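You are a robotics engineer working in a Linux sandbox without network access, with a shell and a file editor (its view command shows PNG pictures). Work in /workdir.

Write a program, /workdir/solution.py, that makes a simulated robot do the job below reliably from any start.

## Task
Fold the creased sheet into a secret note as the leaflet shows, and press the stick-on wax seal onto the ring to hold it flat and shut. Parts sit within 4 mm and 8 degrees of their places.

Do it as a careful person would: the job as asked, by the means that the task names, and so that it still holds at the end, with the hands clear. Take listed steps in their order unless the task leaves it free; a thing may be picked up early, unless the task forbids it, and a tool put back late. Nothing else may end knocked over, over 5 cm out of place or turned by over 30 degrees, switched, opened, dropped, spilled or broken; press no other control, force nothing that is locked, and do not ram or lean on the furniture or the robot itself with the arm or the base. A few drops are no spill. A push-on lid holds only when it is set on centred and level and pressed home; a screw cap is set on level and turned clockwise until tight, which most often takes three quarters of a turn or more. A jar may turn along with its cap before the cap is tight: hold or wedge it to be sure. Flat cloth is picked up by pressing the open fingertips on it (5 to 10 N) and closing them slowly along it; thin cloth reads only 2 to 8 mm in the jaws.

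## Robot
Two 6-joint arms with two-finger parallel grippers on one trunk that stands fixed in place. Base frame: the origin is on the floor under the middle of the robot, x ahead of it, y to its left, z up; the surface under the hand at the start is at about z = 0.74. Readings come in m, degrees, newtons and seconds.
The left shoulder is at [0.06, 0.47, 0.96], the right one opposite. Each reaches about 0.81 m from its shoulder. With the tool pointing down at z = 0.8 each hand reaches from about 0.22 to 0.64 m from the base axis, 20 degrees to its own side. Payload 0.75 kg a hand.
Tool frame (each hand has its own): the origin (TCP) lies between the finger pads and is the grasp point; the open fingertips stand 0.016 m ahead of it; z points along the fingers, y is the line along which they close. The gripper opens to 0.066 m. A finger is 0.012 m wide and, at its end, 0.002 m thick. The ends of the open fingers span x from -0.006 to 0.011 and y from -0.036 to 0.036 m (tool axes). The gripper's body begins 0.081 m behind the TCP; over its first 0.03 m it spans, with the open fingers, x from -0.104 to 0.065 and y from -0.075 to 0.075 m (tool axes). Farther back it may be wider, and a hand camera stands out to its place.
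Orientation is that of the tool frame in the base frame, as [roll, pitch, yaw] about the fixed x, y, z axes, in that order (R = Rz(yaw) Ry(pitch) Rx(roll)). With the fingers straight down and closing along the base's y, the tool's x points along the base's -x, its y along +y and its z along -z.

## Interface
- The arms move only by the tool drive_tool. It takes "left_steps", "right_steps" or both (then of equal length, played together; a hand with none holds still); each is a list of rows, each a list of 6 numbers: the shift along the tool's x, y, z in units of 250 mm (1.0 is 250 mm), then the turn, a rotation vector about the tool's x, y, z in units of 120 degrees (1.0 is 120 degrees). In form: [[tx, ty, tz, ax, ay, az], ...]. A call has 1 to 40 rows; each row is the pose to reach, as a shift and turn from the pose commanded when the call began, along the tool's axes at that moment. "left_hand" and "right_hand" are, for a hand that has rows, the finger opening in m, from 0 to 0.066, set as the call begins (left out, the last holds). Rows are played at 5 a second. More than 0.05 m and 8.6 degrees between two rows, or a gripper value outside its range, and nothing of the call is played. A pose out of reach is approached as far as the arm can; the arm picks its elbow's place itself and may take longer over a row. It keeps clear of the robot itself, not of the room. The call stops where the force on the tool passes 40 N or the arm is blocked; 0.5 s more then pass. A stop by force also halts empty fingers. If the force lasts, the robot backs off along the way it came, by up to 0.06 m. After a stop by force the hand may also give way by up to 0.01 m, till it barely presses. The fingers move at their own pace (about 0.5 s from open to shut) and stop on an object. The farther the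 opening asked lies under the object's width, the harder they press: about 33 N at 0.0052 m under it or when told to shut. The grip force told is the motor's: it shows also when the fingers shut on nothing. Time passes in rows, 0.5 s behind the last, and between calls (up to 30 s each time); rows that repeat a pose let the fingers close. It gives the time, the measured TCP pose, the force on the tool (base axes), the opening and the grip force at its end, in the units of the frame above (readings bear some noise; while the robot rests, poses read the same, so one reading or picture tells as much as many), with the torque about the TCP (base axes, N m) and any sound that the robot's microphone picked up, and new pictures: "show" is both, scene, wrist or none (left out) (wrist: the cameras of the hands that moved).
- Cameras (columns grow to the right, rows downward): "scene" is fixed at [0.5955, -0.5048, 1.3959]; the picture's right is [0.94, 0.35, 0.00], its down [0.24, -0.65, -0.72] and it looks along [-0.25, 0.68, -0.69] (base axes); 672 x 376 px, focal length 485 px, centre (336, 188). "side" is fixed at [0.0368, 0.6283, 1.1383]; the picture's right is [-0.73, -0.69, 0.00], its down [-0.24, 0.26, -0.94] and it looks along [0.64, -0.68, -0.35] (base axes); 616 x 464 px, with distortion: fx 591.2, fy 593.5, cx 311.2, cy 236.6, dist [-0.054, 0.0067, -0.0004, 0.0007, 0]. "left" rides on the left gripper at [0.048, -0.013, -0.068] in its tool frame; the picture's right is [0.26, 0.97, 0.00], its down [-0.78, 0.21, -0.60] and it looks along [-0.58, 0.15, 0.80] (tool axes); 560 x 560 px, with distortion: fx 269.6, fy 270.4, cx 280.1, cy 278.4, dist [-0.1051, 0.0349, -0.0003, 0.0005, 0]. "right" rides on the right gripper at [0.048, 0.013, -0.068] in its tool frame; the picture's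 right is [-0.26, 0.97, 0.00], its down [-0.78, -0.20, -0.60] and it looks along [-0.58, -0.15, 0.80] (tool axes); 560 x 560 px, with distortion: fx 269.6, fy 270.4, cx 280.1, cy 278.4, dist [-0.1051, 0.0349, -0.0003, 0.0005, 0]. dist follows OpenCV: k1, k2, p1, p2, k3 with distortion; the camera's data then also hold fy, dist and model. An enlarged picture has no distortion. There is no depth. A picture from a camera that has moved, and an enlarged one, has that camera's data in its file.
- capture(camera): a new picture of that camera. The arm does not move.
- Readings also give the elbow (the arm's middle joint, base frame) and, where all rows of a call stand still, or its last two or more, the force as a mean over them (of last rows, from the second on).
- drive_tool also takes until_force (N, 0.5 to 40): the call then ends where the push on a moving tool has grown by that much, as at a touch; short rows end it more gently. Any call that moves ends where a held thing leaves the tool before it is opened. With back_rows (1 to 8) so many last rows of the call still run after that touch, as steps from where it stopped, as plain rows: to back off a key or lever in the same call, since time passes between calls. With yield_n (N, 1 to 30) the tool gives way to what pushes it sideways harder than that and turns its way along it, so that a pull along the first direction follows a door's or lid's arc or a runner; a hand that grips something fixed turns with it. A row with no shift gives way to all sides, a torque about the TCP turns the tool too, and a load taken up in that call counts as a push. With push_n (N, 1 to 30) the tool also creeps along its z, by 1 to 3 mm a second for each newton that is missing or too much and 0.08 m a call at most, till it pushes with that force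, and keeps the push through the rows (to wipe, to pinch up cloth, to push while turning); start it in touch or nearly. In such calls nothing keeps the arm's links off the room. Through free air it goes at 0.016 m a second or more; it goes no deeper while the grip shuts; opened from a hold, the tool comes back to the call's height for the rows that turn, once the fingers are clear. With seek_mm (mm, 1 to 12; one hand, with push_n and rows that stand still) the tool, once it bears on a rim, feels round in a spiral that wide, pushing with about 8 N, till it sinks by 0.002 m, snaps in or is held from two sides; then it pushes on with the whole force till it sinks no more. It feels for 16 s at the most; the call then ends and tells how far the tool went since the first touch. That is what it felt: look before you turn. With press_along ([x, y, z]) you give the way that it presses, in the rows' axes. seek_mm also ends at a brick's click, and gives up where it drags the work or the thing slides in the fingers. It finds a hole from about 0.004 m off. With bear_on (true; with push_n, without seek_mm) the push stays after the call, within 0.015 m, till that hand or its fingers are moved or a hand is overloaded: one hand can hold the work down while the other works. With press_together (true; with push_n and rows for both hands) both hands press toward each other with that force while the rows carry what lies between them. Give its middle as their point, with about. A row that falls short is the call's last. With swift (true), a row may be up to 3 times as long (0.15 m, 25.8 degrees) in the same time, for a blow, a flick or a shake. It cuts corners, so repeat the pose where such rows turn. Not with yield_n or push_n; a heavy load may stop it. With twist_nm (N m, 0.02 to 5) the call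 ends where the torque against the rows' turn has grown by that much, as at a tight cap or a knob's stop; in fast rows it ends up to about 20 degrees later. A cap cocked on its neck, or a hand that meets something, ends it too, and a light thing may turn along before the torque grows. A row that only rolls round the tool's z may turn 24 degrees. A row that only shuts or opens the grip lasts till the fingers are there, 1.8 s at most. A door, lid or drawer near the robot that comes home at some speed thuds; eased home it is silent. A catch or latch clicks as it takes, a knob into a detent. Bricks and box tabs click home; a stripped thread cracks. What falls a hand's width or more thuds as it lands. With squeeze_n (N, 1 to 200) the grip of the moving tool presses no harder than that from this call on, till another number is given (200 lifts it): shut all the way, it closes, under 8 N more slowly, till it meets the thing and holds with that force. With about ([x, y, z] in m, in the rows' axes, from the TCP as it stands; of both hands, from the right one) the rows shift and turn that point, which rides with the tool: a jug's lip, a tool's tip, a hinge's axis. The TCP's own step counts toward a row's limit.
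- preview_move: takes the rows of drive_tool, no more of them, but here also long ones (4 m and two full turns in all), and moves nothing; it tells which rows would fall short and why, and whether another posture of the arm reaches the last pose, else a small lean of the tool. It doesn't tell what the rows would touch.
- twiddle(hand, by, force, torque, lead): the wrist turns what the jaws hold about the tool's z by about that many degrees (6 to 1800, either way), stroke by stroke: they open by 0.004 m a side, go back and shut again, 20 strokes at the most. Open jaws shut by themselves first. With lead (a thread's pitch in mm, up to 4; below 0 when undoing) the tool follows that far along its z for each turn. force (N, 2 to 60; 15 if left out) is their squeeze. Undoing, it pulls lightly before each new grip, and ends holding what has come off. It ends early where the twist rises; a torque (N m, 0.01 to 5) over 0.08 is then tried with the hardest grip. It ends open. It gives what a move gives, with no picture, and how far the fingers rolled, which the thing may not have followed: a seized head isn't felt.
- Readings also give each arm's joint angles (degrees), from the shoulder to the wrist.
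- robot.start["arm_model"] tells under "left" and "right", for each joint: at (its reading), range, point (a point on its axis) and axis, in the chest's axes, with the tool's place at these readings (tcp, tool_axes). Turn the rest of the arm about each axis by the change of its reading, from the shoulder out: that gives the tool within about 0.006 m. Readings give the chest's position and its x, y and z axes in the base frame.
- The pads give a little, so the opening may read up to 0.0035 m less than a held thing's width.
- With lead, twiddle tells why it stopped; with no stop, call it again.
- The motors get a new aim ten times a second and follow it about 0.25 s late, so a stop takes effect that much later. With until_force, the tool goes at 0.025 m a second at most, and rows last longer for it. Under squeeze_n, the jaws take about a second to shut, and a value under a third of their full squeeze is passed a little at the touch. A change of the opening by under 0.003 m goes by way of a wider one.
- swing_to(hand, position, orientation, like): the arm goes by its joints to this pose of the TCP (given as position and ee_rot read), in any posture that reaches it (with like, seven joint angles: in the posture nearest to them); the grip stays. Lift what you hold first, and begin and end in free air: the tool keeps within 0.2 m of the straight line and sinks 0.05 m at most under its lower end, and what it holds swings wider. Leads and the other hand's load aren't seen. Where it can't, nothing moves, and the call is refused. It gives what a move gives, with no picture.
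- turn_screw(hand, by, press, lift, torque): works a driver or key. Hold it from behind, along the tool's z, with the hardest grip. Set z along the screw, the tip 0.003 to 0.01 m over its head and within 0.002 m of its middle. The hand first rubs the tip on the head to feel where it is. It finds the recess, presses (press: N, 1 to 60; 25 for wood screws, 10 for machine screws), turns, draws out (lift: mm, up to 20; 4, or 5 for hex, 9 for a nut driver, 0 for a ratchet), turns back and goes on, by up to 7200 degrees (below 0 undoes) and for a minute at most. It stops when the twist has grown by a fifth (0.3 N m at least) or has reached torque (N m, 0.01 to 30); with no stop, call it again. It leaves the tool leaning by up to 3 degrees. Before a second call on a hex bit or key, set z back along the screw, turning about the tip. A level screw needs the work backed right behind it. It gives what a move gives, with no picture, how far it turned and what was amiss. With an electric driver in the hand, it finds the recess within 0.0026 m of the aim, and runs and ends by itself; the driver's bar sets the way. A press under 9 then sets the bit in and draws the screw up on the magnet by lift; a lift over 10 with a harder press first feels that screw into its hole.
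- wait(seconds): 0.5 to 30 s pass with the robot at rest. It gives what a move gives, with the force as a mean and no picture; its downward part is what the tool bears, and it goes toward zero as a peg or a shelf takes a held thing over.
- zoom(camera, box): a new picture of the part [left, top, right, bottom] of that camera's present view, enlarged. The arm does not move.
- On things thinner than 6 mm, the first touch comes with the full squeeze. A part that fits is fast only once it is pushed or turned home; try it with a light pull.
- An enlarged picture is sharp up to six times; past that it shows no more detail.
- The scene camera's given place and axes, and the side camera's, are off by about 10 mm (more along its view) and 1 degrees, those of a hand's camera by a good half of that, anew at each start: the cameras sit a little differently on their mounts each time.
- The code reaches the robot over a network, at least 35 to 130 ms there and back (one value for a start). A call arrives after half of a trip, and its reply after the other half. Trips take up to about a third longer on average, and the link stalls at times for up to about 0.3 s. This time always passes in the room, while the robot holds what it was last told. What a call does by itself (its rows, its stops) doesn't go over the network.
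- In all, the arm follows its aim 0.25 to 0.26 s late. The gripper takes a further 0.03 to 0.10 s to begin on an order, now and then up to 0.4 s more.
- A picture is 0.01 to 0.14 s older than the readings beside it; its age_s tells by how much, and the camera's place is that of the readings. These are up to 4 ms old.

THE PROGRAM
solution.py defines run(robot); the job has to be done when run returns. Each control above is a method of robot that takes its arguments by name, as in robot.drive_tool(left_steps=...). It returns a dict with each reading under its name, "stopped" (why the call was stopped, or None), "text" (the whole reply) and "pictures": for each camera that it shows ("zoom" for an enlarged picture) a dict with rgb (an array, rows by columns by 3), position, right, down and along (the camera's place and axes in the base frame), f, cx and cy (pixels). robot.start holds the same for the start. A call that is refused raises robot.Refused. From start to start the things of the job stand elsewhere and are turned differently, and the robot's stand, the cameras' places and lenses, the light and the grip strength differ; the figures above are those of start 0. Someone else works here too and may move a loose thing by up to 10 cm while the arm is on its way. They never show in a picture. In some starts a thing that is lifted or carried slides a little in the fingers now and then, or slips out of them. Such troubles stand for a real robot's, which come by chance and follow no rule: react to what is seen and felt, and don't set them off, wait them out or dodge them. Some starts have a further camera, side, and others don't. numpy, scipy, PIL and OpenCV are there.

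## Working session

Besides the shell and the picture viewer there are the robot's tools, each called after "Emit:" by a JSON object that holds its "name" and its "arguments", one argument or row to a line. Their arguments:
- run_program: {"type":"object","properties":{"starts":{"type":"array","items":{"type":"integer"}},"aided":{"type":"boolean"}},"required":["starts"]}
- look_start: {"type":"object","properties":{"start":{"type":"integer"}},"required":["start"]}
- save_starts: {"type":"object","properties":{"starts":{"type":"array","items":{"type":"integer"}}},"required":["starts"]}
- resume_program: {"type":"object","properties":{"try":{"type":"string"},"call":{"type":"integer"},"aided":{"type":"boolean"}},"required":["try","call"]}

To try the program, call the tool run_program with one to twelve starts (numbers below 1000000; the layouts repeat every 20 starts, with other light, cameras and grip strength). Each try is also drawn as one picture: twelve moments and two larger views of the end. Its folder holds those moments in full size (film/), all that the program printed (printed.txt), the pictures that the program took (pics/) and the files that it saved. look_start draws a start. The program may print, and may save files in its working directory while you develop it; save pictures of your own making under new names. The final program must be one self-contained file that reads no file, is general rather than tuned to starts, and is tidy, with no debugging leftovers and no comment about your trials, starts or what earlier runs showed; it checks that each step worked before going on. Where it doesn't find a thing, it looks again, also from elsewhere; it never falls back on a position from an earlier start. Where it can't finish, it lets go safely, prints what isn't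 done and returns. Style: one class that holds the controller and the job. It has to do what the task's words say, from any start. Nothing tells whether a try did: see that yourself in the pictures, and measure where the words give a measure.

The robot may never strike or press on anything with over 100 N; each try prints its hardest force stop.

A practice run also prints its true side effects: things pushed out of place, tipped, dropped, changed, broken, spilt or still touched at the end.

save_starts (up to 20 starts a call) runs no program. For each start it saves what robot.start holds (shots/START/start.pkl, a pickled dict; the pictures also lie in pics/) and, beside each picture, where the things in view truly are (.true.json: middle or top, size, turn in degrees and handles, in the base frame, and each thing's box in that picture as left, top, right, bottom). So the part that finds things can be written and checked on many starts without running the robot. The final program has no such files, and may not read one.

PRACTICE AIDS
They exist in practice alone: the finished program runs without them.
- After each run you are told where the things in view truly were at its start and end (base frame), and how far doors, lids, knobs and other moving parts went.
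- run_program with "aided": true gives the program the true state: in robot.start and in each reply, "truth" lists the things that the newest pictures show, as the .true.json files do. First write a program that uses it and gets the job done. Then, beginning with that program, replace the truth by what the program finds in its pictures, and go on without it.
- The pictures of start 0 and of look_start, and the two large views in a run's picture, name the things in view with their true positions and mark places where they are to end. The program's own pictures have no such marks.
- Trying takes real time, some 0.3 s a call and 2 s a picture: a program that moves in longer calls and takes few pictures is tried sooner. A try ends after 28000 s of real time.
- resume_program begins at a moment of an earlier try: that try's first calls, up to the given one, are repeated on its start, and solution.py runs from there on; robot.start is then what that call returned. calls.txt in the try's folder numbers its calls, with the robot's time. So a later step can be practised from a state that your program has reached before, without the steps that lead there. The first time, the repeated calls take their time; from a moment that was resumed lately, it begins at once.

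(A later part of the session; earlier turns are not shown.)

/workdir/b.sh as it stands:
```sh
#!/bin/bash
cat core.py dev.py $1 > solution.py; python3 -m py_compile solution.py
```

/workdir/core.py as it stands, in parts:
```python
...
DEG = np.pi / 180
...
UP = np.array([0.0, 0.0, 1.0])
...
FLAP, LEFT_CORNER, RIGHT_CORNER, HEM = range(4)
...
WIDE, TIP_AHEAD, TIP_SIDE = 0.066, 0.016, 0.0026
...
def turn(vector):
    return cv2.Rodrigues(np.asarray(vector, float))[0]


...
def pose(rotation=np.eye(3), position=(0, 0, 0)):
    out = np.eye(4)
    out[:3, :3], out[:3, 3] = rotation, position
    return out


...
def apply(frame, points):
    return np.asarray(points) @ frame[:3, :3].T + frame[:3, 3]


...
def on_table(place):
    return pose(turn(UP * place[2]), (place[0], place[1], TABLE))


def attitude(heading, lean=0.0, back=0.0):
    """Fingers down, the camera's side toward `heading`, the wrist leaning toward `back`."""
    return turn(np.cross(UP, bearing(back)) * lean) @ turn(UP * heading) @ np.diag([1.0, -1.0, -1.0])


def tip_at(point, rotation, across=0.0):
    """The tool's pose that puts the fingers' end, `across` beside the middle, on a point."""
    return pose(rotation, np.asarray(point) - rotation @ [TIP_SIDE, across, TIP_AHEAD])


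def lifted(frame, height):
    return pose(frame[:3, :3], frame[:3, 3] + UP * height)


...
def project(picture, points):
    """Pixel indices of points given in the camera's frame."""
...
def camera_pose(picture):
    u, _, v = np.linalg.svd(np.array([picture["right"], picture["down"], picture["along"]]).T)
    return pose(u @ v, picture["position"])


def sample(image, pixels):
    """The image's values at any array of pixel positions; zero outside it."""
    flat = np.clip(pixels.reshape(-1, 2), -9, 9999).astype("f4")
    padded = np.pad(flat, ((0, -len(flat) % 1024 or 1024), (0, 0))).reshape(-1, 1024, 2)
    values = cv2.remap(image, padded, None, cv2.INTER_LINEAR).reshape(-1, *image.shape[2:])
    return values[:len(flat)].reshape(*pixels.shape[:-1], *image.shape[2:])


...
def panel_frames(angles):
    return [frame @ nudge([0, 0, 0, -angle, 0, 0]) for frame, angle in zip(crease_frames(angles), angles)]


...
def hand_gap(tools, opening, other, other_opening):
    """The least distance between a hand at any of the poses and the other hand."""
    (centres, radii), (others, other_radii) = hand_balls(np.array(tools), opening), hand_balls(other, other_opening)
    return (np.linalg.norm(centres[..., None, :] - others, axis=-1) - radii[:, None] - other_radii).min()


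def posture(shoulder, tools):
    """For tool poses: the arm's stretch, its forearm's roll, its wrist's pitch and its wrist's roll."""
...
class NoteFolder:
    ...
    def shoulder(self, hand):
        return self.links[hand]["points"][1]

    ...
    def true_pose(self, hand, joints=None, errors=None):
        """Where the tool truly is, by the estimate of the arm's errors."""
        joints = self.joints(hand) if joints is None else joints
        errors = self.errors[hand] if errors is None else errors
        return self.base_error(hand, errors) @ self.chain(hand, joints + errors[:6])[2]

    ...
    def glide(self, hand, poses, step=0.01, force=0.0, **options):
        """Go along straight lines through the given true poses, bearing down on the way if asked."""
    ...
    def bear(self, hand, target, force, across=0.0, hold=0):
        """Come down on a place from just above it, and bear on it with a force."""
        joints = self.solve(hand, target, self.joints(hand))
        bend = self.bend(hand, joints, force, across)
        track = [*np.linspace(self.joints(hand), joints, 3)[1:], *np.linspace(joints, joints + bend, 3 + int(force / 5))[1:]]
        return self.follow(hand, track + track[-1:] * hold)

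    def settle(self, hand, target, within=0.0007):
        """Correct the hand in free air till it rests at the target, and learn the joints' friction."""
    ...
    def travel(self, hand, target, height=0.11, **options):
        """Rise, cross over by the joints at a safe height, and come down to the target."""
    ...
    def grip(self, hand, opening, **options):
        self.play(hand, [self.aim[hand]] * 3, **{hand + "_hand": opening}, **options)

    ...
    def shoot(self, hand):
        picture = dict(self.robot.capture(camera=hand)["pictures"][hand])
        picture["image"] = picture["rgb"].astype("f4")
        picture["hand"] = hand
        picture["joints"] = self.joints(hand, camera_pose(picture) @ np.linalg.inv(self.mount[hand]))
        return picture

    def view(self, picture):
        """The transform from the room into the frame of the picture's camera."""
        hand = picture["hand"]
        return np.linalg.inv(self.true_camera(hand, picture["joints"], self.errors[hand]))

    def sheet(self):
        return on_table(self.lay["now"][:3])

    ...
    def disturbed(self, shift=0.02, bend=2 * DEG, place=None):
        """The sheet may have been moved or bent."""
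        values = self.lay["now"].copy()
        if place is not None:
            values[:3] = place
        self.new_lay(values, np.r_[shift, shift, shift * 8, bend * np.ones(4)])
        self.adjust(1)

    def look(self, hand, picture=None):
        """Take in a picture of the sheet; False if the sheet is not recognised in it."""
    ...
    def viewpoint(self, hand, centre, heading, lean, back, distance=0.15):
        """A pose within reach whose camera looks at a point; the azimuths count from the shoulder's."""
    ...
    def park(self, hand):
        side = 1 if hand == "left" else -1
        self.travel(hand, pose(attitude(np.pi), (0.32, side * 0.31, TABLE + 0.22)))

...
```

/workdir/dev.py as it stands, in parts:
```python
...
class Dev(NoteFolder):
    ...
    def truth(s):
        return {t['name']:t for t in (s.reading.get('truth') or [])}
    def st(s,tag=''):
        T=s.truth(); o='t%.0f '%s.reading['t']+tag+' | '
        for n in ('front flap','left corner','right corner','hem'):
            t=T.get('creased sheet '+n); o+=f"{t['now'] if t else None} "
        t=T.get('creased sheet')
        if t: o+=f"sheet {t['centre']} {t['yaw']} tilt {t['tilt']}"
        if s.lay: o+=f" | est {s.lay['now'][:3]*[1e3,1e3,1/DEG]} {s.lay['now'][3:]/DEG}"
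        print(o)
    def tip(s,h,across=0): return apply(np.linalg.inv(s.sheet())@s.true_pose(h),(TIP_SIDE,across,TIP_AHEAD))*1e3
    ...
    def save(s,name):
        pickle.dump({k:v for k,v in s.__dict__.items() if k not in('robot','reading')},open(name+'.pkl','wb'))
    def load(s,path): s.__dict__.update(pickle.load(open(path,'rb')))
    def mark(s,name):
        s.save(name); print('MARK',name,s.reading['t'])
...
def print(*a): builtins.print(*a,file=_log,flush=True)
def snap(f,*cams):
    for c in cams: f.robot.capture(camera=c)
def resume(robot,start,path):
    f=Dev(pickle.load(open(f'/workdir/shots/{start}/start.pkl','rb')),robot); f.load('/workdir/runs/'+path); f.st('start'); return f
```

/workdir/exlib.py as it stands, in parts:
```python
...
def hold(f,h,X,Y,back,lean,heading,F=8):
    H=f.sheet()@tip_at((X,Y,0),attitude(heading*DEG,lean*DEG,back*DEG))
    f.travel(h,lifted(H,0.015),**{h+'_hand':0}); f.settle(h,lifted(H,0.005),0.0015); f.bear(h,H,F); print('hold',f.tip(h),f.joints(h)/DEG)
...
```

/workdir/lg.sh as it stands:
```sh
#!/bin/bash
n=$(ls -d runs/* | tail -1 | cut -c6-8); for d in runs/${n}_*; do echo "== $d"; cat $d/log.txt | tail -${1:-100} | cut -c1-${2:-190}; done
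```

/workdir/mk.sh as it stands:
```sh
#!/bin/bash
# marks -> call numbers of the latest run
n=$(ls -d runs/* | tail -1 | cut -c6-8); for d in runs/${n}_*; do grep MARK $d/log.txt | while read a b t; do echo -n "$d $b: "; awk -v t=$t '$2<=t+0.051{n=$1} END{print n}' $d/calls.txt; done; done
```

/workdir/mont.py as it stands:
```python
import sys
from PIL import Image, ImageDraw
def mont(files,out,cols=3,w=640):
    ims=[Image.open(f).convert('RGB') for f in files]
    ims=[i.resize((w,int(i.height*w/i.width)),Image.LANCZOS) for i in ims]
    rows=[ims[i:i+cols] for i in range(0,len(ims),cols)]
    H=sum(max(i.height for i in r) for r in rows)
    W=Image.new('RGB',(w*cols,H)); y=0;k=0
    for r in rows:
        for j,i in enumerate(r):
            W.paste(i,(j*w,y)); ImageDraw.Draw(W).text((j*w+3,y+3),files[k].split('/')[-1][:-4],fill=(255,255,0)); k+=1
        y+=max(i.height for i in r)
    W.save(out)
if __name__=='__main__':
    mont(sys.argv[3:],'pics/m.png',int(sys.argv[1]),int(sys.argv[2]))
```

View /workdir/pics/m.png

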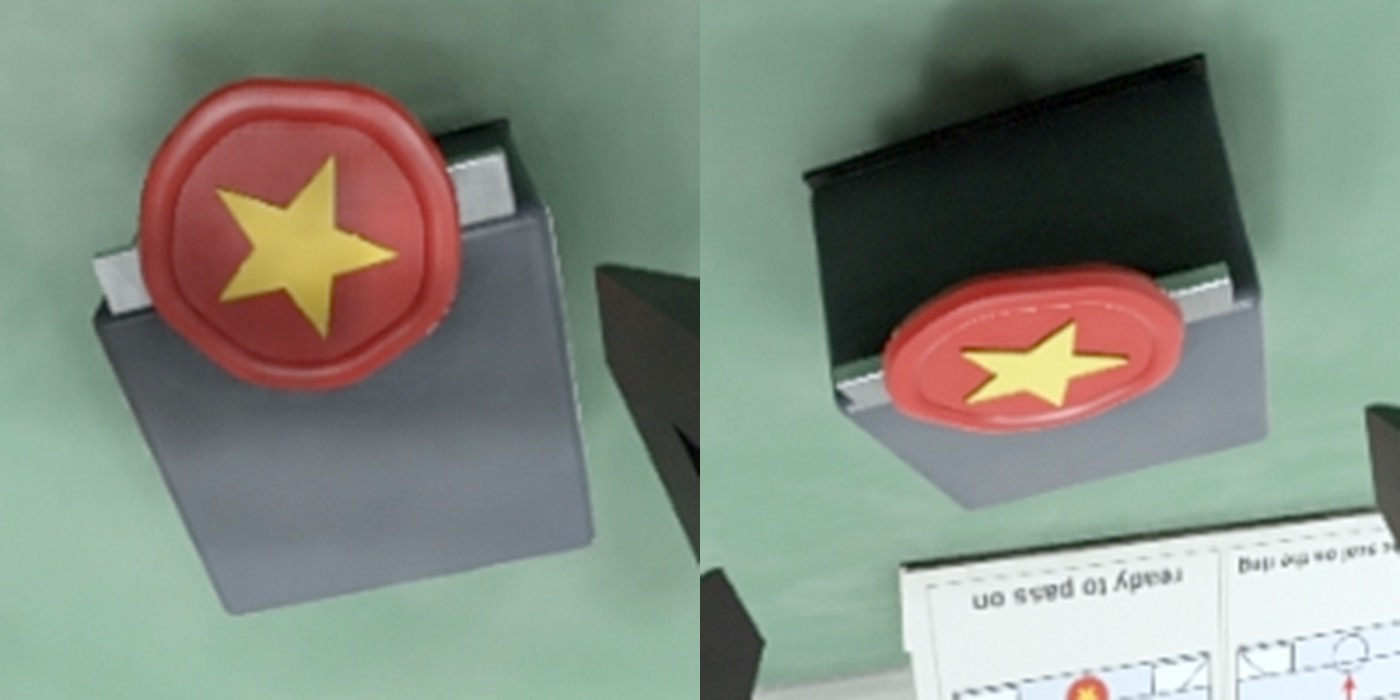

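```bash
cd /workdir && cat > t5.py <<'E'
from core import *
import pickle,json,glob
np.set_printoptions(precision=3,suppress=True,linewidth=150)
def stars(picture, view, height):
    image=picture["rgb"].astype("f4")
    red,green,blue=image.transpose(2,0,1)
    yellow=(green>1.5*blue+10)&(red>0.9*green)&(green>0.62*red)
    wax=(red>1.7*green+5)&(red>1.6*blue)
    count,labels,stats,centres=cv2.connectedComponentsWithStats(yellow.astype("u1"))
    out=[]
    camera=np.linalg.inv(view)
    for i in range(1,count):
        if stats[i,4]<15: continue
        ray=camera[:3,:3]@rays(picture,centres[i]); 
        if ray[2]>-0.2: continue
        p=camera[:3,3]+ray*(height-camera[2,3])/ray[2]
        g=np.mgrid[-0.022:0.0221:0.0004,-0.022:0.0221:0.0004]; z=g[0]+1j*g[1]
        px=project(picture,apply(view,p+np.stack([g[0],g[1],0*g[0]],-1)))
        Y=sample(yellow.astype("f4"),px); W=sample(wax.astype("f4"),px)
        c=(Y*z).sum()/Y.sum(); m5=(Y*((z-c)/abs(z-c+1e-9))**5*abs(z-c)**2).sum()/(Y*abs(z-c)**2).sum()
        ring=(abs(z)>0.016)&(abs(z)<0.02)
        out.append((p+[c.real,c.imag,0],Y.sum()*0.16,abs(m5),np.angle(m5)/5/DEG,W[ring].mean(),stats[i,4]))
    return out
def rays(picture,pixels):
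    K=np.array([[picture["f"],0,picture["cx"]],[0,picture.get("fy",picture["f"]),picture["cy"]],[0,0,1]])
    xy=cv2.undistortPoints(np.reshape(pixels,(-1,1,2))+0.5,K,np.array(picture.get("dist",np.zeros(5)))).reshape(np.shape(pixels))
    return np.concatenate([xy,np.ones(xy.shape[:-1]+(1,))],-1)
for s in range(20):
    S=pickle.load(open(f'shots/{s}/start.pkl','rb'))
    T={t['name']:t for c in('scene','right','left') for t in json.load(open(f'shots/{s}/pics/000_{c}.true.json'))['things']}
    t=T.get('stick-on wax seal'); L=T.get('leaflet'); sh=T['creased sheet']
    print(s,t and (t['centre'][:2],t['yaw'],(t['yaw']+90+36)%72-36),'leaflet',L and (L['centre'][:2],L['yaw'],L['size']),'sheet',sh['centre'][:2],sh['yaw'])
    for c in ('right','scene'):
        p=S['pictures'][c]
        for o in stars(p,np.linalg.inv(camera_pose(p)),0.789):
            if o[4]>0.5: print('     ',c,o[0][:2],np.array(o[1:]).round(2))
E
python3 t5.py
```

```text
0 ([0.503, -0.147], -65.0, 25.0) leaflet ([0.728, 0.113], -86.0, [0.42, 0.193, 0.265]) sheet [0.486, 0.108] 97.0
      right [ 0.508 -0.159] [246.27   0.41  27.89   1.   110.  ]
      scene [ 0.508 -0.136] [282.97   0.39  23.78   0.95 122.  ]
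1 ([0.388, -0.222], -105.0, -15.0) leaflet ([0.681, -0.048], -98.0, [0.42, 0.193, 0.265]) sheet [0.404, 0.055] -58.0
      right [ 0.384 -0.22 ] [257.37   0.34 -13.37   0.98 139.  ]
      scene [ 0.39  -0.238] [241.95   0.49 -15.5    0.98  98.  ]
2 ([0.411, -0.096], -121.0, -31.0) leaflet ([0.755, 0.173], -92.0, [0.42, 0.193, 0.265]) sheet [0.408, 0.105] -143.0
      right [ 0.413 -0.085] [250.45   0.53 -34.32   1.   167.  ]
      scene [ 0.397 -0.106] [280.28   0.32 -33.26   0.58  41.  ]
3 ([0.276, -0.177], -64.0, 26.0) leaflet ([0.687, -0.059], -88.0, [0.42, 0.193, 0.265]) sheet [0.438, 0.161] -94.0
      right [ 0.277 -0.195] [113.16   0.38  28.06   0.78  77.  ]
      scene [ 0.271 -0.175] [272.98   0.24  23.54   0.94  67.  ]
4 ([0.441, -0.122], -107.0, -17.0) leaflet ([0.685, 0.014], -78.0, [0.42, 0.193, 0.265]) sheet [0.398, 0.091] -115.0
      right [ 0.421 -0.123] [240.25   0.49 -17.41   1.   179.  ]
      scene [ 0.45  -0.093] [236.98   0.32 -14.82   0.92  39.  ]
5 ([0.382, -0.127], -119.0, -29.0) leaflet ([0.668, -0.014], -99.0, [0.42, 0.193, 0.265]) sheet [0.427, 0.241] -71.0
      right [ 0.387 -0.125] [237.41   0.44 -28.88   0.93 131.  ]
      scene [ 0.389 -0.094] [207.19   0.25 -29.58   0.85  25.  ]
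6 ([0.438, -0.18], -73.0, 17.0) leaflet ([0.634, 0.122], -81.0, [0.42, 0.193, 0.265]) sheet [0.41, 0.028] -90.0
      right [ 0.428 -0.193] [286.33   0.43  15.61   0.99 173.  ]
      scene [ 0.419 -0.178] [230.81   0.03  23.6    0.95  47.  ]
7 ([0.493, -0.181], -78.0, 12.0) leaflet None sheet [0.48, 0.078] 172.0
      right [ 0.501 -0.188] [269.07   0.46  12.9    1.   105.  ]
      scene [ 0.5   -0.189] [277.55   0.5   11.84   0.98 106.  ]
8 ([0.417, -0.134], -61.0, 29.0) leaflet ([0.674, 0.103], -83.0, [0.42, 0.193, 0.265]) sheet [0.427, 0.132] -112.0
      right [ 0.432 -0.146] [294.47   0.45  28.41   0.99 191.  ]
      scene [ 0.415 -0.125] [310.51   0.35  28.04   0.98  51.  ]
9 ([0.434, -0.175], -71.0, 19.0) leaflet None sheet [0.424, 0.106] -24.0
      right [ 0.412 -0.181] [260.7    0.41  12.14   0.97 145.  ]
10 ([0.352, -0.18], -88.0, 2.0) leaflet ([0.799, -0.019], -84.0, [0.42, 0.193, 0.265]) sheet [0.455, 0.061] -50.0
      scene [ 0.358 -0.187] [229.53   0.38   2.68   0.94  90.  ]
11 ([0.517, -0.184], -69.0, 21.0) leaflet ([0.732, 0.09], -86.0, [0.42, 0.193, 0.265]) sheet [0.396, 0.058] -110.0
      right [ 0.509 -0.197] [227.1    0.47  14.95   1.   170.  ]
12 ([0.343, -0.218], -90.0, 0.0) leaflet ([0.706, 0.005], -89.0, [0.42, 0.193, 0.265]) sheet [0.467, 0.042] -92.0
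      right [ 0.335 -0.192] [184.31   0.35  -3.84   0.84 197.  ]
      scene [ 0.341 -0.182] [235.44   0.37   1.38   0.89  38.  ]
13 ([0.361, -0.112], -108.0, -18.0) leaflet ([0.671, 0.085], -82.0, [0.42, 0.193, 0.265]) sheet [0.416, 0.124] -102.0
      right [ 0.365 -0.125] [254.17   0.43 -19.57   1.   216.  ]
      scene [ 0.363 -0.105] [234.07   0.36 -16.36   0.96  43.  ]
14 ([0.374, -0.123], -99.0, -9.0) leaflet ([0.64, 0.04], -97.0, [0.42, 0.193, 0.265]) sheet [0.437, 0.124] -96.0
      right [ 0.37  -0.117] [225.45   0.34 -12.19   0.99 186.  ]
      scene [ 0.363 -0.131] [271.99   0.44  -9.57   0.96  64.  ]
15 ([0.382, -0.158], -88.0, 2.0) leaflet ([0.662, -0.042], -86.0, [0.42, 0.193, 0.265]) sheet [0.408, 0.175] 105.0
      right [ 0.389 -0.176] [271.31   0.48   5.44   0.99 240.  ]
16 ([0.319, -0.23], -114.0, -24.0) leaflet ([0.614, -0.008], -79.0, [0.42, 0.193, 0.265]) sheet [0.364, 0.035] -91.0
      scene [ 0.326 -0.245] [247.67   0.51 -24.7    0.97 109.  ]
17 ([0.443, -0.168], -80.0, 10.0) leaflet ([0.719, 0.061], -74.0, [0.42, 0.193, 0.265]) sheet [0.383, 0.138] 93.0
      right [ 0.468 -0.171] [296.42   0.41   7.34   1.    98.  ]
      scene [ 0.431 -0.159] [229.88   0.4   10.2    0.97  97.  ]
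18 ([0.477, -0.107], -66.0, 24.0) leaflet ([0.695, -0.014], -91.0, [0.42, 0.193, 0.265]) sheet [0.367, 0.074] -95.0
      right [ 0.497 -0.114] [276.31   0.51  23.94   1.   139.  ]
      scene [ 0.456 -0.105] [270.62   0.4   22.81   0.95  59.  ]
19 ([0.42, -0.077], -127.0, 35.0) leaflet None sheet [0.412, 0.103] 9.0
      right [ 0.396 -0.093] [262.22   0.44  30.73   1.   201.  ]
      scene [ 0.431 -0.077] [264.17   0.28 -34.53   0.89  68.  ]
```

```bash
cd /workdir && python3 - <<'E'
s=open('t5.py').read()
open('exlib.py','a').write(s[s.index('def stars'):s.index('for s in range(20)')])
E
cat > ex3.py <<'E'
def run(robot):
    f=resume(robot,9,'028_start9/end.pkl'); h='right'
    def sl(tag): t=f.truth().get('stick-on wax seal'); print(tag,t and (t['centre'],t['yaw'],t['tilt']),f.reading['right_gripper_width'],f.reading['right_grasp_force'],f.reading['right_contact_force'])
    c=np.array([0.43,-0.18,0.789]); yaw=0
    for d in (0.10,0.035):
        T=tip_at(c+UP*d,attitude(np.pi+yaw)); f.travel(h,T); p=f.shoot(h); o=[o for o in stars(p,f.view(p),0.789) if o[4]>.7][0]; print(o[0]*1e3,o[1:]); c=o[0]; yaw=o[3]*DEG
    R=attitude(np.pi+yaw); G=tip_at(c-UP*0.004,R)
    f.grip(h,0.058); f.glide(h,[lifted(G,0.008)]); print(f.settle(h,lifted(G,0.008),0.0007)); f.glide(h,[lifted(G,0.001)],0.003); print(f.settle(h,lifted(G,0.0005),0.0007)); sl('down'); snap(f,h)
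    f.grip(h,0); sl('shut'); snap(f,h); f.glide(h,[lifted(G,0.015)],0.003); sl('up'); f.glide(h,[lifted(G,0.05)],0.01); sl('up')
    p=f.shoot(h); T=f.true_pose(h); z=apply(T,(0,0,TIP_AHEAD))[2]+0.0035
    o=[o for o in stars(p,f.view(p),z) if o[4]>.7][0]; held=apply(np.linalg.inv(T),o[0]); print('in hand',held*1e3,o[1:]); f.mark('picked')
    hold(f,'left',0.115,0.012,90,40,180); f.st('held')
    R=attitude(-np.pi/2+f.lay['now'][2],12*DEG,-np.pi/2); ring=apply(f.sheet(),(0,-0.009,0.0))
    R=attitude(-np.pi/2+f.lay['now'][2]); 
    print(posture(f.shoulder(h),tip_at(ring,R)),hand_gap([tip_at(ring,R)],0.046,f.true_pose('left'),0))
E
cat exlib.py ex3.py > ex4.py; ./b.sh ex4.py
```

```text
(no output)
```

Emit:
{"name": "resume_program", "arguments": {
  "try": "028_start9",
  "call": 269,
  "aided": true
}}

```text
start 9: the program ran to its end; ended at 505 s after 22 calls; force stops 0; side effects: wj note hem is still touched; wj sticker is still touched; picture: runs/029_start9/film.png
truly, at the start (base frame, m): creased sheet middle [0.424, 0.106, 0.74], turned -24.0 degrees; stick-on wax seal middle [0.434, -0.175, 0.787], turned -71.0 degrees; creased sheet left corner middle [0.279, 0.069, 0.751], turned to -16.0 degrees (shut -180.0, open 0.0); creased sheet front flap middle [0.392, 0.036, 0.75], turned to 17.8 degrees (shut 180.0, open 0.0); creased sheet hem middle [0.453, 0.171, 0.749], turned to 19.9 degrees (shut 180.0, open 0.0); seal holder middle [0.464, -0.165, 0.762], turned -71.0 degrees; grooved post middle [0.365, -0.365, 0.785], turned 0.0 degrees; creased sheet right corner middle [0.492, -0.027, 0.751], turned to -16.0 degrees (shut -180.0, open 0.0); grooved post middle [0.43, -0.365, 0.785], turned 180.0 degrees; grooved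 post middle [0.365, -0.43, 0.785], turned -90.0 degrees; grooved post middle [0.43, -0.43, 0.785], turned -90.0 degrees
truly, at the end (base frame, m): creased sheet middle [0.389, 0.075, 0.74], turned 3.0 degrees; stick-on wax seal middle [0.432, -0.174, 0.839], turned -72.0 degrees; creased sheet right corner middle [0.485, 0.06, 0.741], turned to -179.8 degrees (shut -180.0, open 0.0); seal holder middle [0.464, -0.166, 0.762], turned -71.0 degrees; creased sheet hem middle [0.388, 0.094, 0.742], turned to 180.1 degrees (shut 180.0, open 0.0); creased sheet front flap middle [0.389, 0.061, 0.74], turned to 180.1 degrees (shut 180.0, open 0.0); grooved post middle [0.43, -0.365, 0.785], turned 180.0 degrees; grooved post middle [0.365, -0.365, 0.785], turned 0.0 degrees; creased sheet left corner middle [0.294, 0.051, 0.741], turned to -179.8 degrees (shut -180.0, open 0.0); grooved post middle [0.43, -0.43, 0.785], turned -90.0 degrees; grooved post middle [0.365, -0.43, 0.785], turned -90.0 degrees; post box roof middle [0.56, -0.395, 0.765], turned -90.0 degrees; leaflet middle [0.804, -0.007, 0.873], turned -94.0 degrees; post box base middle [0.485, -0.57, 0.75], turned -90.0 degrees
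truly, parts that move: creased sheet left corner turns from -180 (shut) to 0 (open) degrees: -16 at the start, -179.8 to -16 on the way, -179.8 at the end; creased sheet front flap turns from 180 (shut) to 0 (open) degrees: 17.8 at the start, 17.8 to 180.1 on the way, 180.1 at the end; creased sheet hem turns from 180 (shut) to 0 (open) degrees: 19.9 at the start, 19.9 to 180.1 on the way, 180.1 at the end; creased sheet right corner turns from -180 (shut) to 0 (open) degrees: -16 at the start, -180.1 to -16 on the way, -179.8 at the end
```

```bash
cd /workdir && ./lg.sh 100 190; ./mk.sh; d=$(ls -d runs/* | tail -1); python3 mont.py 3 480 $(ls $d/pics/*.png | tail -3 | grep -v scene)
```

```text
== runs/029_start9
t478 start | 176.8 -161.9 -162.0 170.4 sheet [0.39, 0.074, 0.74] 3.0 tilt 0 | est [388.47  71.75   2.85] [179.89 161.9  158.98 169.23]
[ 433.12 -177.53  789.  ] (np.float32(250.37405), np.float64(0.566745606107823), np.float64(18.25116745054435), np.float32(0.99597186), np.int32(573))
[ 433.02 -177.41  789.  ] (np.float32(241.06766), np.float64(0.6019146078090636), np.float64(18.363824973932743), np.float32(0.9836656), np.int32(1088))
0.0005122023364911321
0.0003704545023692306
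down ([0.434, -0.175, 0.787], -71.0, 0) 0.058 0.0 [-6.1, -2.8, 0.9]
shut ([0.434, -0.176, 0.787], -71.0, 0) 0.0445 32.3 [-5.3, -2.9, 2.4]
up ([0.433, -0.177, 0.801], -71.0, 0) 0.0445 33.2 [1.1, 0.8, -5.9]
up ([0.431, -0.175, 0.836], -72.0, 1) 0.0445 32.5 [1.1, 0.7, -5.7]
in hand [ 3.54  0.74 12.54] (np.float32(233.6686), np.float64(0.6099106334384544), np.float64(18.127577469362976), np.float32(0.9685811), np.int32(1795))
MARK picked 496.5
hold [114.4   13.11   1.  ] [29.81 51.32 78.41 51.68 41.3  -9.64]
t505 held | 180.1 -179.8 -179.8 180.1 sheet [0.389, 0.075, 0.74] 3.0 tilt 0 | est [388.47  71.75   2.85] [179.89 161.9  158.98 169.23]
(np.float64(0.6282937224946187), np.float64(-3.622441413941289e-19), np.float64(1.5642706701592413), np.float64(-0.6008864300347045)) 0.025616655982777643
runs/029_start9 picked: 286
```

View /workdir/pics/m.png

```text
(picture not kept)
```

```bash
cd /workdir
cat > ex3.py <<'E'
def run(robot):
    f=resume(robot,9,'029_start9/picked.pkl'); h='right'
    def sl(tag):
        T=f.truth(); t=T.get('stick-on wax seal'); s=T['creased sheet']
        rel=t and apply(np.linalg.inv(on_table([*s['centre'][:2],s['yaw']*DEG])),t['centre'])*1e3
        print(tag,t and (t['centre'],t['yaw'],t['tilt']),rel,f.reading['right_gripper_width'],f.reading['right_contact_force']); f.st('   ')
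    f.lay['now'][3]=177*DEG
    hold(f,'left',0.0,0.012,90,0,180,6); T=f.true_pose('left'); D=pose(position=(-0.01,-0.085,0))
    f.glide('left',[D@T],0.004,6); f.glide('left',[lifted(D@T,0.03)]); f.disturbed(0.02,0.03,f.lay['now'][:3]+[-0.009,-0.08,0])
    f.travel('left',f.viewpoint('left',f.sheet()[:3,3],50,0,0),left_hand=WIDE); f.look('left'); f.st('seen')
    hold(f,'left',0.115,0.012,90,40,180); f.st('held'); f.mark('ready')
    R=attitude(-np.pi/2+f.lay['now'][2]); ring=apply(f.sheet(),(0,-0.009,0.001)); G=tip_at(ring,R)
    print(posture(f.shoulder(h),G),hand_gap([G],0.046,f.true_pose('left'),0))
    f.travel(h,lifted(G,0.04)); snap(f,h); f.glide(h,[lifted(G,0.008)]); print(f.settle(h,lifted(G,0.005),0.0007)); sl('above'); snap(f,h)
    f.bear(h,G,8,0,3); sl('down'); f.grip(h,0.056); sl('open'); f.glide(h,[lifted(G,0.02)],0.005); sl('up'); snap(f,h); f.mark('placed')
    f.glide('left',[lifted(f.true_pose('left'),0.03)]); robot.wait(seconds=5); sl('free'); snap(f,h)
E
cat exlib.py ex3.py > ex4.py; ./b.sh ex4.py
```

```text
(no output)
```

Emit:
{"name": "resume_program", "arguments": {
  "try": "029_start9",
  "call": 286,
  "aided": true
}}

```text
start 9: the program ran to its end; ended at 547 s after 32 calls; force stops 0; side effects: none; picture: runs/030_start9/film.png
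truly, at the start (base frame, m): creased sheet middle [0.424, 0.106, 0.74], turned -24.0 degrees; stick-on wax seal middle [0.434, -0.175, 0.787], turned -71.0 degrees; creased sheet left corner middle [0.279, 0.069, 0.751], turned to -16.0 degrees (shut -180.0, open 0.0); creased sheet front flap middle [0.392, 0.036, 0.75], turned to 17.8 degrees (shut 180.0, open 0.0); creased sheet hem middle [0.453, 0.171, 0.749], turned to 19.9 degrees (shut 180.0, open 0.0); seal holder middle [0.464, -0.165, 0.762], turned -71.0 degrees; grooved post middle [0.365, -0.365, 0.785], turned 0.0 degrees; creased sheet right corner middle [0.492, -0.027, 0.751], turned to -16.0 degrees (shut -180.0, open 0.0); grooved post middle [0.43, -0.365, 0.785], turned 180.0 degrees; grooved post middle [0.365, -0.43, 0.785], turned -90.0 degrees; grooved post middle [0.43, -0.43, 0.785], turned -90.0 degrees
truly, at the end (base frame, m): creased sheet middle [0.388, -0.001, 0.74], turned 3.0 degrees; stick-on wax seal middle [0.388, -0.012, 0.744], turned 4.0 degrees; creased sheet front flap middle [0.389, -0.015, 0.741], turned to 180.0 degrees (shut 180.0, open 0.0); creased sheet hem middle [0.387, 0.018, 0.742], turned to 180.0 degrees (shut 180.0, open 0.0); creased sheet right corner middle [0.485, -0.015, 0.741], turned to -179.9 degrees (shut -180.0, open 0.0); creased sheet left corner middle [0.294, -0.027, 0.741], turned to -179.9 degrees (shut -180.0, open 0.0); seal holder middle [0.464, -0.166, 0.762], turned -71.0 degrees; leaflet middle [0.804, -0.007, 0.873], turned -94.0 degrees; grooved post middle [0.365, -0.365, 0.785], turned 0.0 degrees; grooved post middle [0.43, -0.365, 0.785], turned 180.0 degrees; grooved post middle [0.365, -0.43, 0.785], turned -90.0 degrees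; grooved post middle [0.43, -0.43, 0.785], turned -90.0 degrees; post box roof middle [0.56, -0.395, 0.765], turned -90.0 degrees
truly, parts that move: creased sheet left corner turns from -180 (shut) to 0 (open) degrees: -16 at the start, -179.9 to -16 on the way, -179.9 at the end; creased sheet front flap turns from 180 (shut) to 0 (open) degrees: 17.8 at the start, 17.8 to 180.1 on the way, 180 at the end; creased sheet hem turns from 180 (shut) to 0 (open) degrees: 19.9 at the start, 19.9 to 180.1 on the way, 180 at the end; creased sheet right corner turns from -180 (shut) to 0 (open) degrees: -16 at the start, -179.9 to -16 on the way, -179.9 at the end
```

```bash
cd /workdir && ./lg.sh 100 130; ./mk.sh; d=$(ls -d runs/* | tail -1); python3 mont.py 4 380 $(ls $d/pics/*.png | tail -4 | grep -v scene)
```

```text
== runs/030_start9
t496 start | 176.8 -161.9 -162.0 170.4 sheet [0.39, 0.074, 0.74] 3.0 tilt 0 | est [388.47  71.75   2.85] [179.89 161.9  158.98 169
hold [ 1.74 12.06  0.66] [49.85 46.59 77.08 -1.97 56.06 52.1 ]
  look left n 248 share 0.92 miss 0.08 strain 26.3 dtip [-8.1  -2.92 -0.17]  [55. 40. 61. -2. 78. 49.]
t514 seen | 176.9 -162.0 -162.1 170.5 sheet [0.389, -0.003, 0.74] 4.0 tilt 0 | est [387.59  -4.9    3.52] [177.39 161.6  159.77 16
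hold [114.27  12.19   0.85] [37.09 57.95 64.14 44.84 40.78  5.8 ]
t523 held | 180.1 -179.8 -179.8 180.1 sheet [0.388, -0.002, 0.74] 3.0 tilt 0 | est [387.59  -4.9    3.52] [177.39 161.6  159.77 16
MARK ready 523.4
(np.float64(0.5639529058001214), np.float64(4.1604474795034556e-17), np.float64(1.1866802253329782), np.float64(-0.682575463129068
0.0016032358211625199
above ([0.388, -0.012, 0.745], 4.0, 0) [ -0.58 -10.98   5.  ] 0.0442 [-3.2, -3.6, 2.1]
t535     | 180.1 -179.8 -179.8 180.1 sheet [0.388, -0.001, 0.74] 3.0 tilt 0 | est [387.59  -4.9    3.52] [177.39 161.6  159.77 169
down ([0.388, -0.012, 0.744], 4.0, 0) [ -0.58 -10.98   4.  ] 0.0442 [-2.7, -1.9, 14.5]
t537     | 180.1 -179.8 -179.8 180.1 sheet [0.388, -0.001, 0.74] 3.0 tilt 0 | est [387.59  -4.9    3.52] [177.39 161.6  159.77 169
open ([0.388, -0.012, 0.744], 4.0, 0) [ -0.58 -10.98   4.  ] 0.0564 [-3.7, -3.6, 11.8]
t538     | 180.0 -179.9 -179.9 180.1 sheet [0.388, -0.001, 0.74] 3.0 tilt 0 | est [387.59  -4.9    3.52] [177.39 161.6  159.77 169
up ([0.388, -0.012, 0.744], 4.0, 0) [ -1.57 -10.93   4.  ] 0.0564 [2.8, 2.8, -5.5]
t540     | 180.0 -179.9 -179.9 180.1 sheet [0.389, -0.001, 0.74] 3.0 tilt 0 | est [387.59  -4.9    3.52] [177.39 161.6  159.77 169
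MARK placed 539.8
free ([0.388, -0.012, 0.744], 4.0, 0) [ -0.58 -10.98   4.  ] 0.0564 [2.3, 3.5, -5.4]
t542     | 180.0 -179.9 -179.9 180.0 sheet [0.388, -0.001, 0.74] 3.0 tilt 0 | est [387.59  -4.9    3.52] [177.39 161.6  159.77 169
runs/030_start9 ready: 301
runs/030_start9 placed: 314
```

View /workdir/pics/m.png

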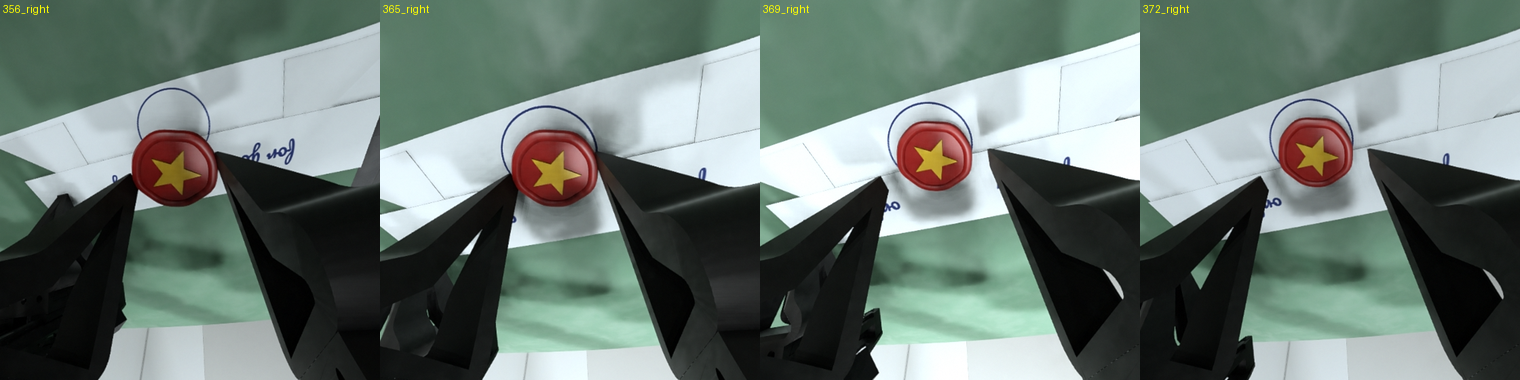

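```bash
cd /workdir && cat > t6.py <<'E'
from core import *
import pickle,json
from PIL import Image
np.set_printoptions(precision=2,suppress=True,linewidth=150)
class R: start=pickle.load(open('shots/9/start.pkl','rb'))
cam=R.start['pictures']['left']
out=[]
for pk,png,k in(('028_start9/corners','028_start9/pics/263_left',FLAP),('028_start9/end','028_start9/pics/314_left',FLAP),('028_start9/end','028_start9/pics/314_left',HEM)):
    f=NoteFolder(R); f.__dict__.update(pickle.load(open(f'runs/{pk}.pkl','rb'))); s=f.sightings[-1]
    im=np.array(Image.open(f'runs/{png}.png').convert('RGB')).astype('f4')
    ang=s['angles'].copy(); print(ang/DEG)
    ang[FLAP]=(174.1 if 'corners' in pk else 176.8)*DEG
    F=panel_frames(ang)[k]
    g=np.mgrid[-0.04:0.04:0.0002,-0.075:0.005:0.0002]
    W=sample(im,project(cam,apply(s['view']@F,np.stack([g[0],g[1],0*g[0]],-1))))
    blue=(W[...,2]-W[...,0]>25)&(W[...,0]<150)&(W[...,2]>W[...,1]+10)
    if 'end' in pk: blue&=(g[1]>-0.03) if k==FLAP else ((g[1]>-0.054)&(np.hypot(g[0],g[1]+.064)<.032))
    P=np.stack([g[0][blue],g[1][blue]],1)*1e3
    c=np.linalg.lstsq(np.c_[2*P,np.ones(len(P))],(P**2).sum(1),rcond=None)[0]; r=np.sqrt(c[2]+c[0]**2+c[1]**2); print(c[:2],r,np.std(np.linalg.norm(P-c[:2],axis=1)))
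    out.append(W)
Image.fromarray(np.hstack(out).astype('u1')).save('pics/m.png')
E
python3 t6.py
```

```text
[172.2  161.9  159.1   21.48]
[ -0.83 -28.33] 24.44632860648996 0.21894585382494158
[179.04 161.9  158.98 169.39]
[ -0.77 -27.45] 22.358038023028257 0.224731086692812
[179.04 161.9  158.98 169.39]
[0. 0.] 0.0 nan
numpy/_core/_methods.py:222: RuntimeWarning: Degrees of freedom <= 0 for slice
  ret = _var(a, axis=axis, dtype=dtype, out=out, ddof=ddof,
numpy/_core/_methods.py:180: RuntimeWarning: invalid value encountered in divide
  arrmean = um.true_divide(arrmean, div, out=arrmean,
numpy/_core/_methods.py:214: RuntimeWarning: invalid value encountered in scalar divide
  ret = ret.dtype.type(ret / rcount)
```

View /workdir/pics/m.png

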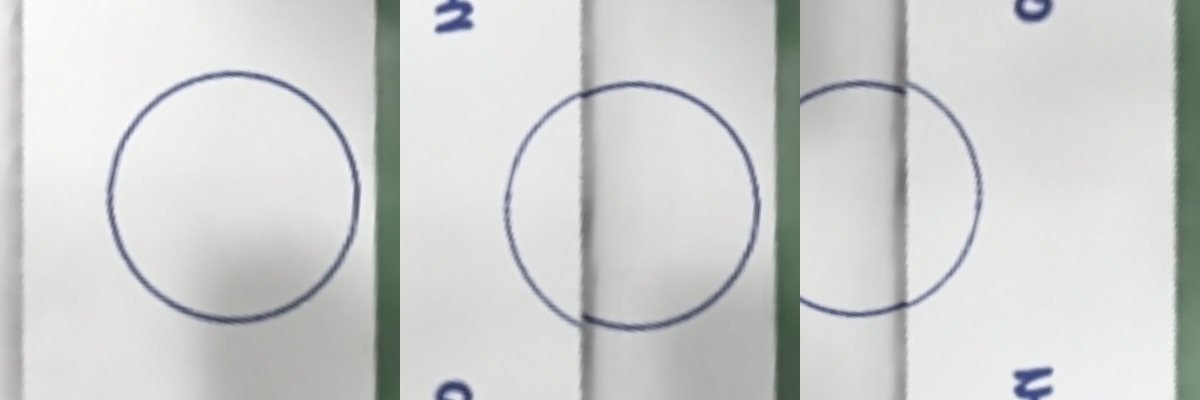

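```bash
cd /workdir
cat > ex3.py <<'E'
def run(robot):
    f=resume(robot,9,'024_start9/seen.pkl')
    for px,dx,Fp,Fd,spin,step in ((-0.11,0.12,5,10,30,0.004),(-0.05,0.125,5,10,-30,0.004),(-0.11,0.12,8,8,20,0.007)):
        S=f.sheet(); yaw=f.lay['now'][2]/DEG
        hold(f,'right',px,0,-90-yaw,15,200-yaw,Fp); hold(f,'left',dx,0,90-yaw,15,160-yaw,Fd); f.st('held')
        T=f.true_pose('left'); T[2,3]+=0; pivot=apply(S,(px,0,0)); tip=apply(S,(dx,0,0)); R=T[:3,:3]
        R=attitude(160*DEG,15*DEG,90*DEG)
        for part in ((.17,.33,.5),(.67,.83,1)):
            f.glide('left',[tip_at(pivot+turn(UP*spin*DEG*t)@(tip-pivot),R) for t in part],step,Fd); f.st('turn'); print(f.reading['left_contact_force'],f.reading['right_contact_force'],f.tip('right'))
        f.glide('left',[lifted(f.true_pose('left'),0.03)]); f.glide('right',[lifted(f.true_pose('right'),0.03)])
        c=pivot+turn(UP*spin*DEG)@(S[:3,3]-pivot); print('want',c*1e3,yaw+spin)
        f.park('right'); f.disturbed(0.02,0.03,[c[0],c[1],(yaw+spin)*DEG]); f.travel('left',f.viewpoint('left',f.sheet()[:3,3],50,0,0),left_hand=WIDE); f.look('left'); f.st('seen'); f.park('left')
E
cat exlib.py ex3.py > ex4.py; ./b.sh ex4.py
```

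```text
(no output)
```

Emit:
{"name": "resume_program", "arguments": {
  "try": "024_start9",
  "call": 68,
  "aided": true
}}

```text
start 9: the program ran to its end; ended at 251 s after 67 calls; force stops 3, the hardest at 46 N; side effects: none; picture: runs/031_start9/film.png
truly, at the start (base frame, m): creased sheet middle [0.424, 0.106, 0.74], turned -24.0 degrees; stick-on wax seal middle [0.434, -0.175, 0.787], turned -71.0 degrees; creased sheet left corner middle [0.279, 0.069, 0.751], turned to -16.0 degrees (shut -180.0, open 0.0); creased sheet front flap middle [0.392, 0.036, 0.75], turned to 17.8 degrees (shut 180.0, open 0.0); creased sheet hem middle [0.453, 0.171, 0.749], turned to 19.9 degrees (shut 180.0, open 0.0); seal holder middle [0.464, -0.165, 0.762], turned -71.0 degrees; grooved post middle [0.365, -0.365, 0.785], turned 0.0 degrees; creased sheet right corner middle [0.492, -0.027, 0.751], turned to -16.0 degrees (shut -180.0, open 0.0); grooved post middle [0.43, -0.365, 0.785], turned 180.0 degrees; grooved post middle [0.365, -0.43, 0.785], turned -90.0 degrees; grooved post middle [0.43, -0.43, 0.785], turned -90.0 degrees
truly, at the end (base frame, m): creased sheet middle [0.38, 0.117, 0.74], turned 12.0 degrees; stick-on wax seal middle [0.434, -0.175, 0.787], turned -71.0 degrees; grooved post middle [0.365, -0.365, 0.785], turned 0.0 degrees; grooved post middle [0.43, -0.365, 0.785], turned 180.0 degrees; grooved post middle [0.365, -0.43, 0.785], turned -90.0 degrees; grooved post middle [0.43, -0.43, 0.785], turned -90.0 degrees; creased sheet hem middle [0.365, 0.188, 0.745], turned to 10.2 degrees (shut 180.0, open 0.0); seal holder middle [0.464, -0.165, 0.762], turned -71.0 degrees; post box roof middle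 [0.56, -0.395, 0.765], turned -90.0 degrees; creased sheet front flap middle [0.395, 0.043, 0.749], turned to 17.3 degrees (shut 180.0, open 0.0); post box base middle [0.485, -0.57, 0.75], turned -90.0 degrees; creased sheet left corner middle [0.284, 0.002, 0.75], turned to -15.2 degrees (shut -180.0, open 0.0); creased sheet right corner middle [0.514, 0.05, 0.75], turned to -15.5 degrees (shut -180.0, open 0.0)
truly, parts that move: creased sheet left corner turns from -180 (shut) to 0 (open) degrees: -16 at the start, -16 to -14.3 on the way, -15.2 at the end; creased sheet front flap turns from 180 (shut) to 0 (open) degrees: 17.8 at the start, 17.1 to 18.4 on the way, 17.3 at the end; creased sheet hem turns from 180 (shut) to 0 (open) degrees: 19.9 at the start, -0 to 26.1 on the way, 10.2 at the end; creased sheet right corner turns from -180 (shut) to 0 (open) degrees: -16 at the start, -16 to -14.2 on the way, -15.5 at the end
```

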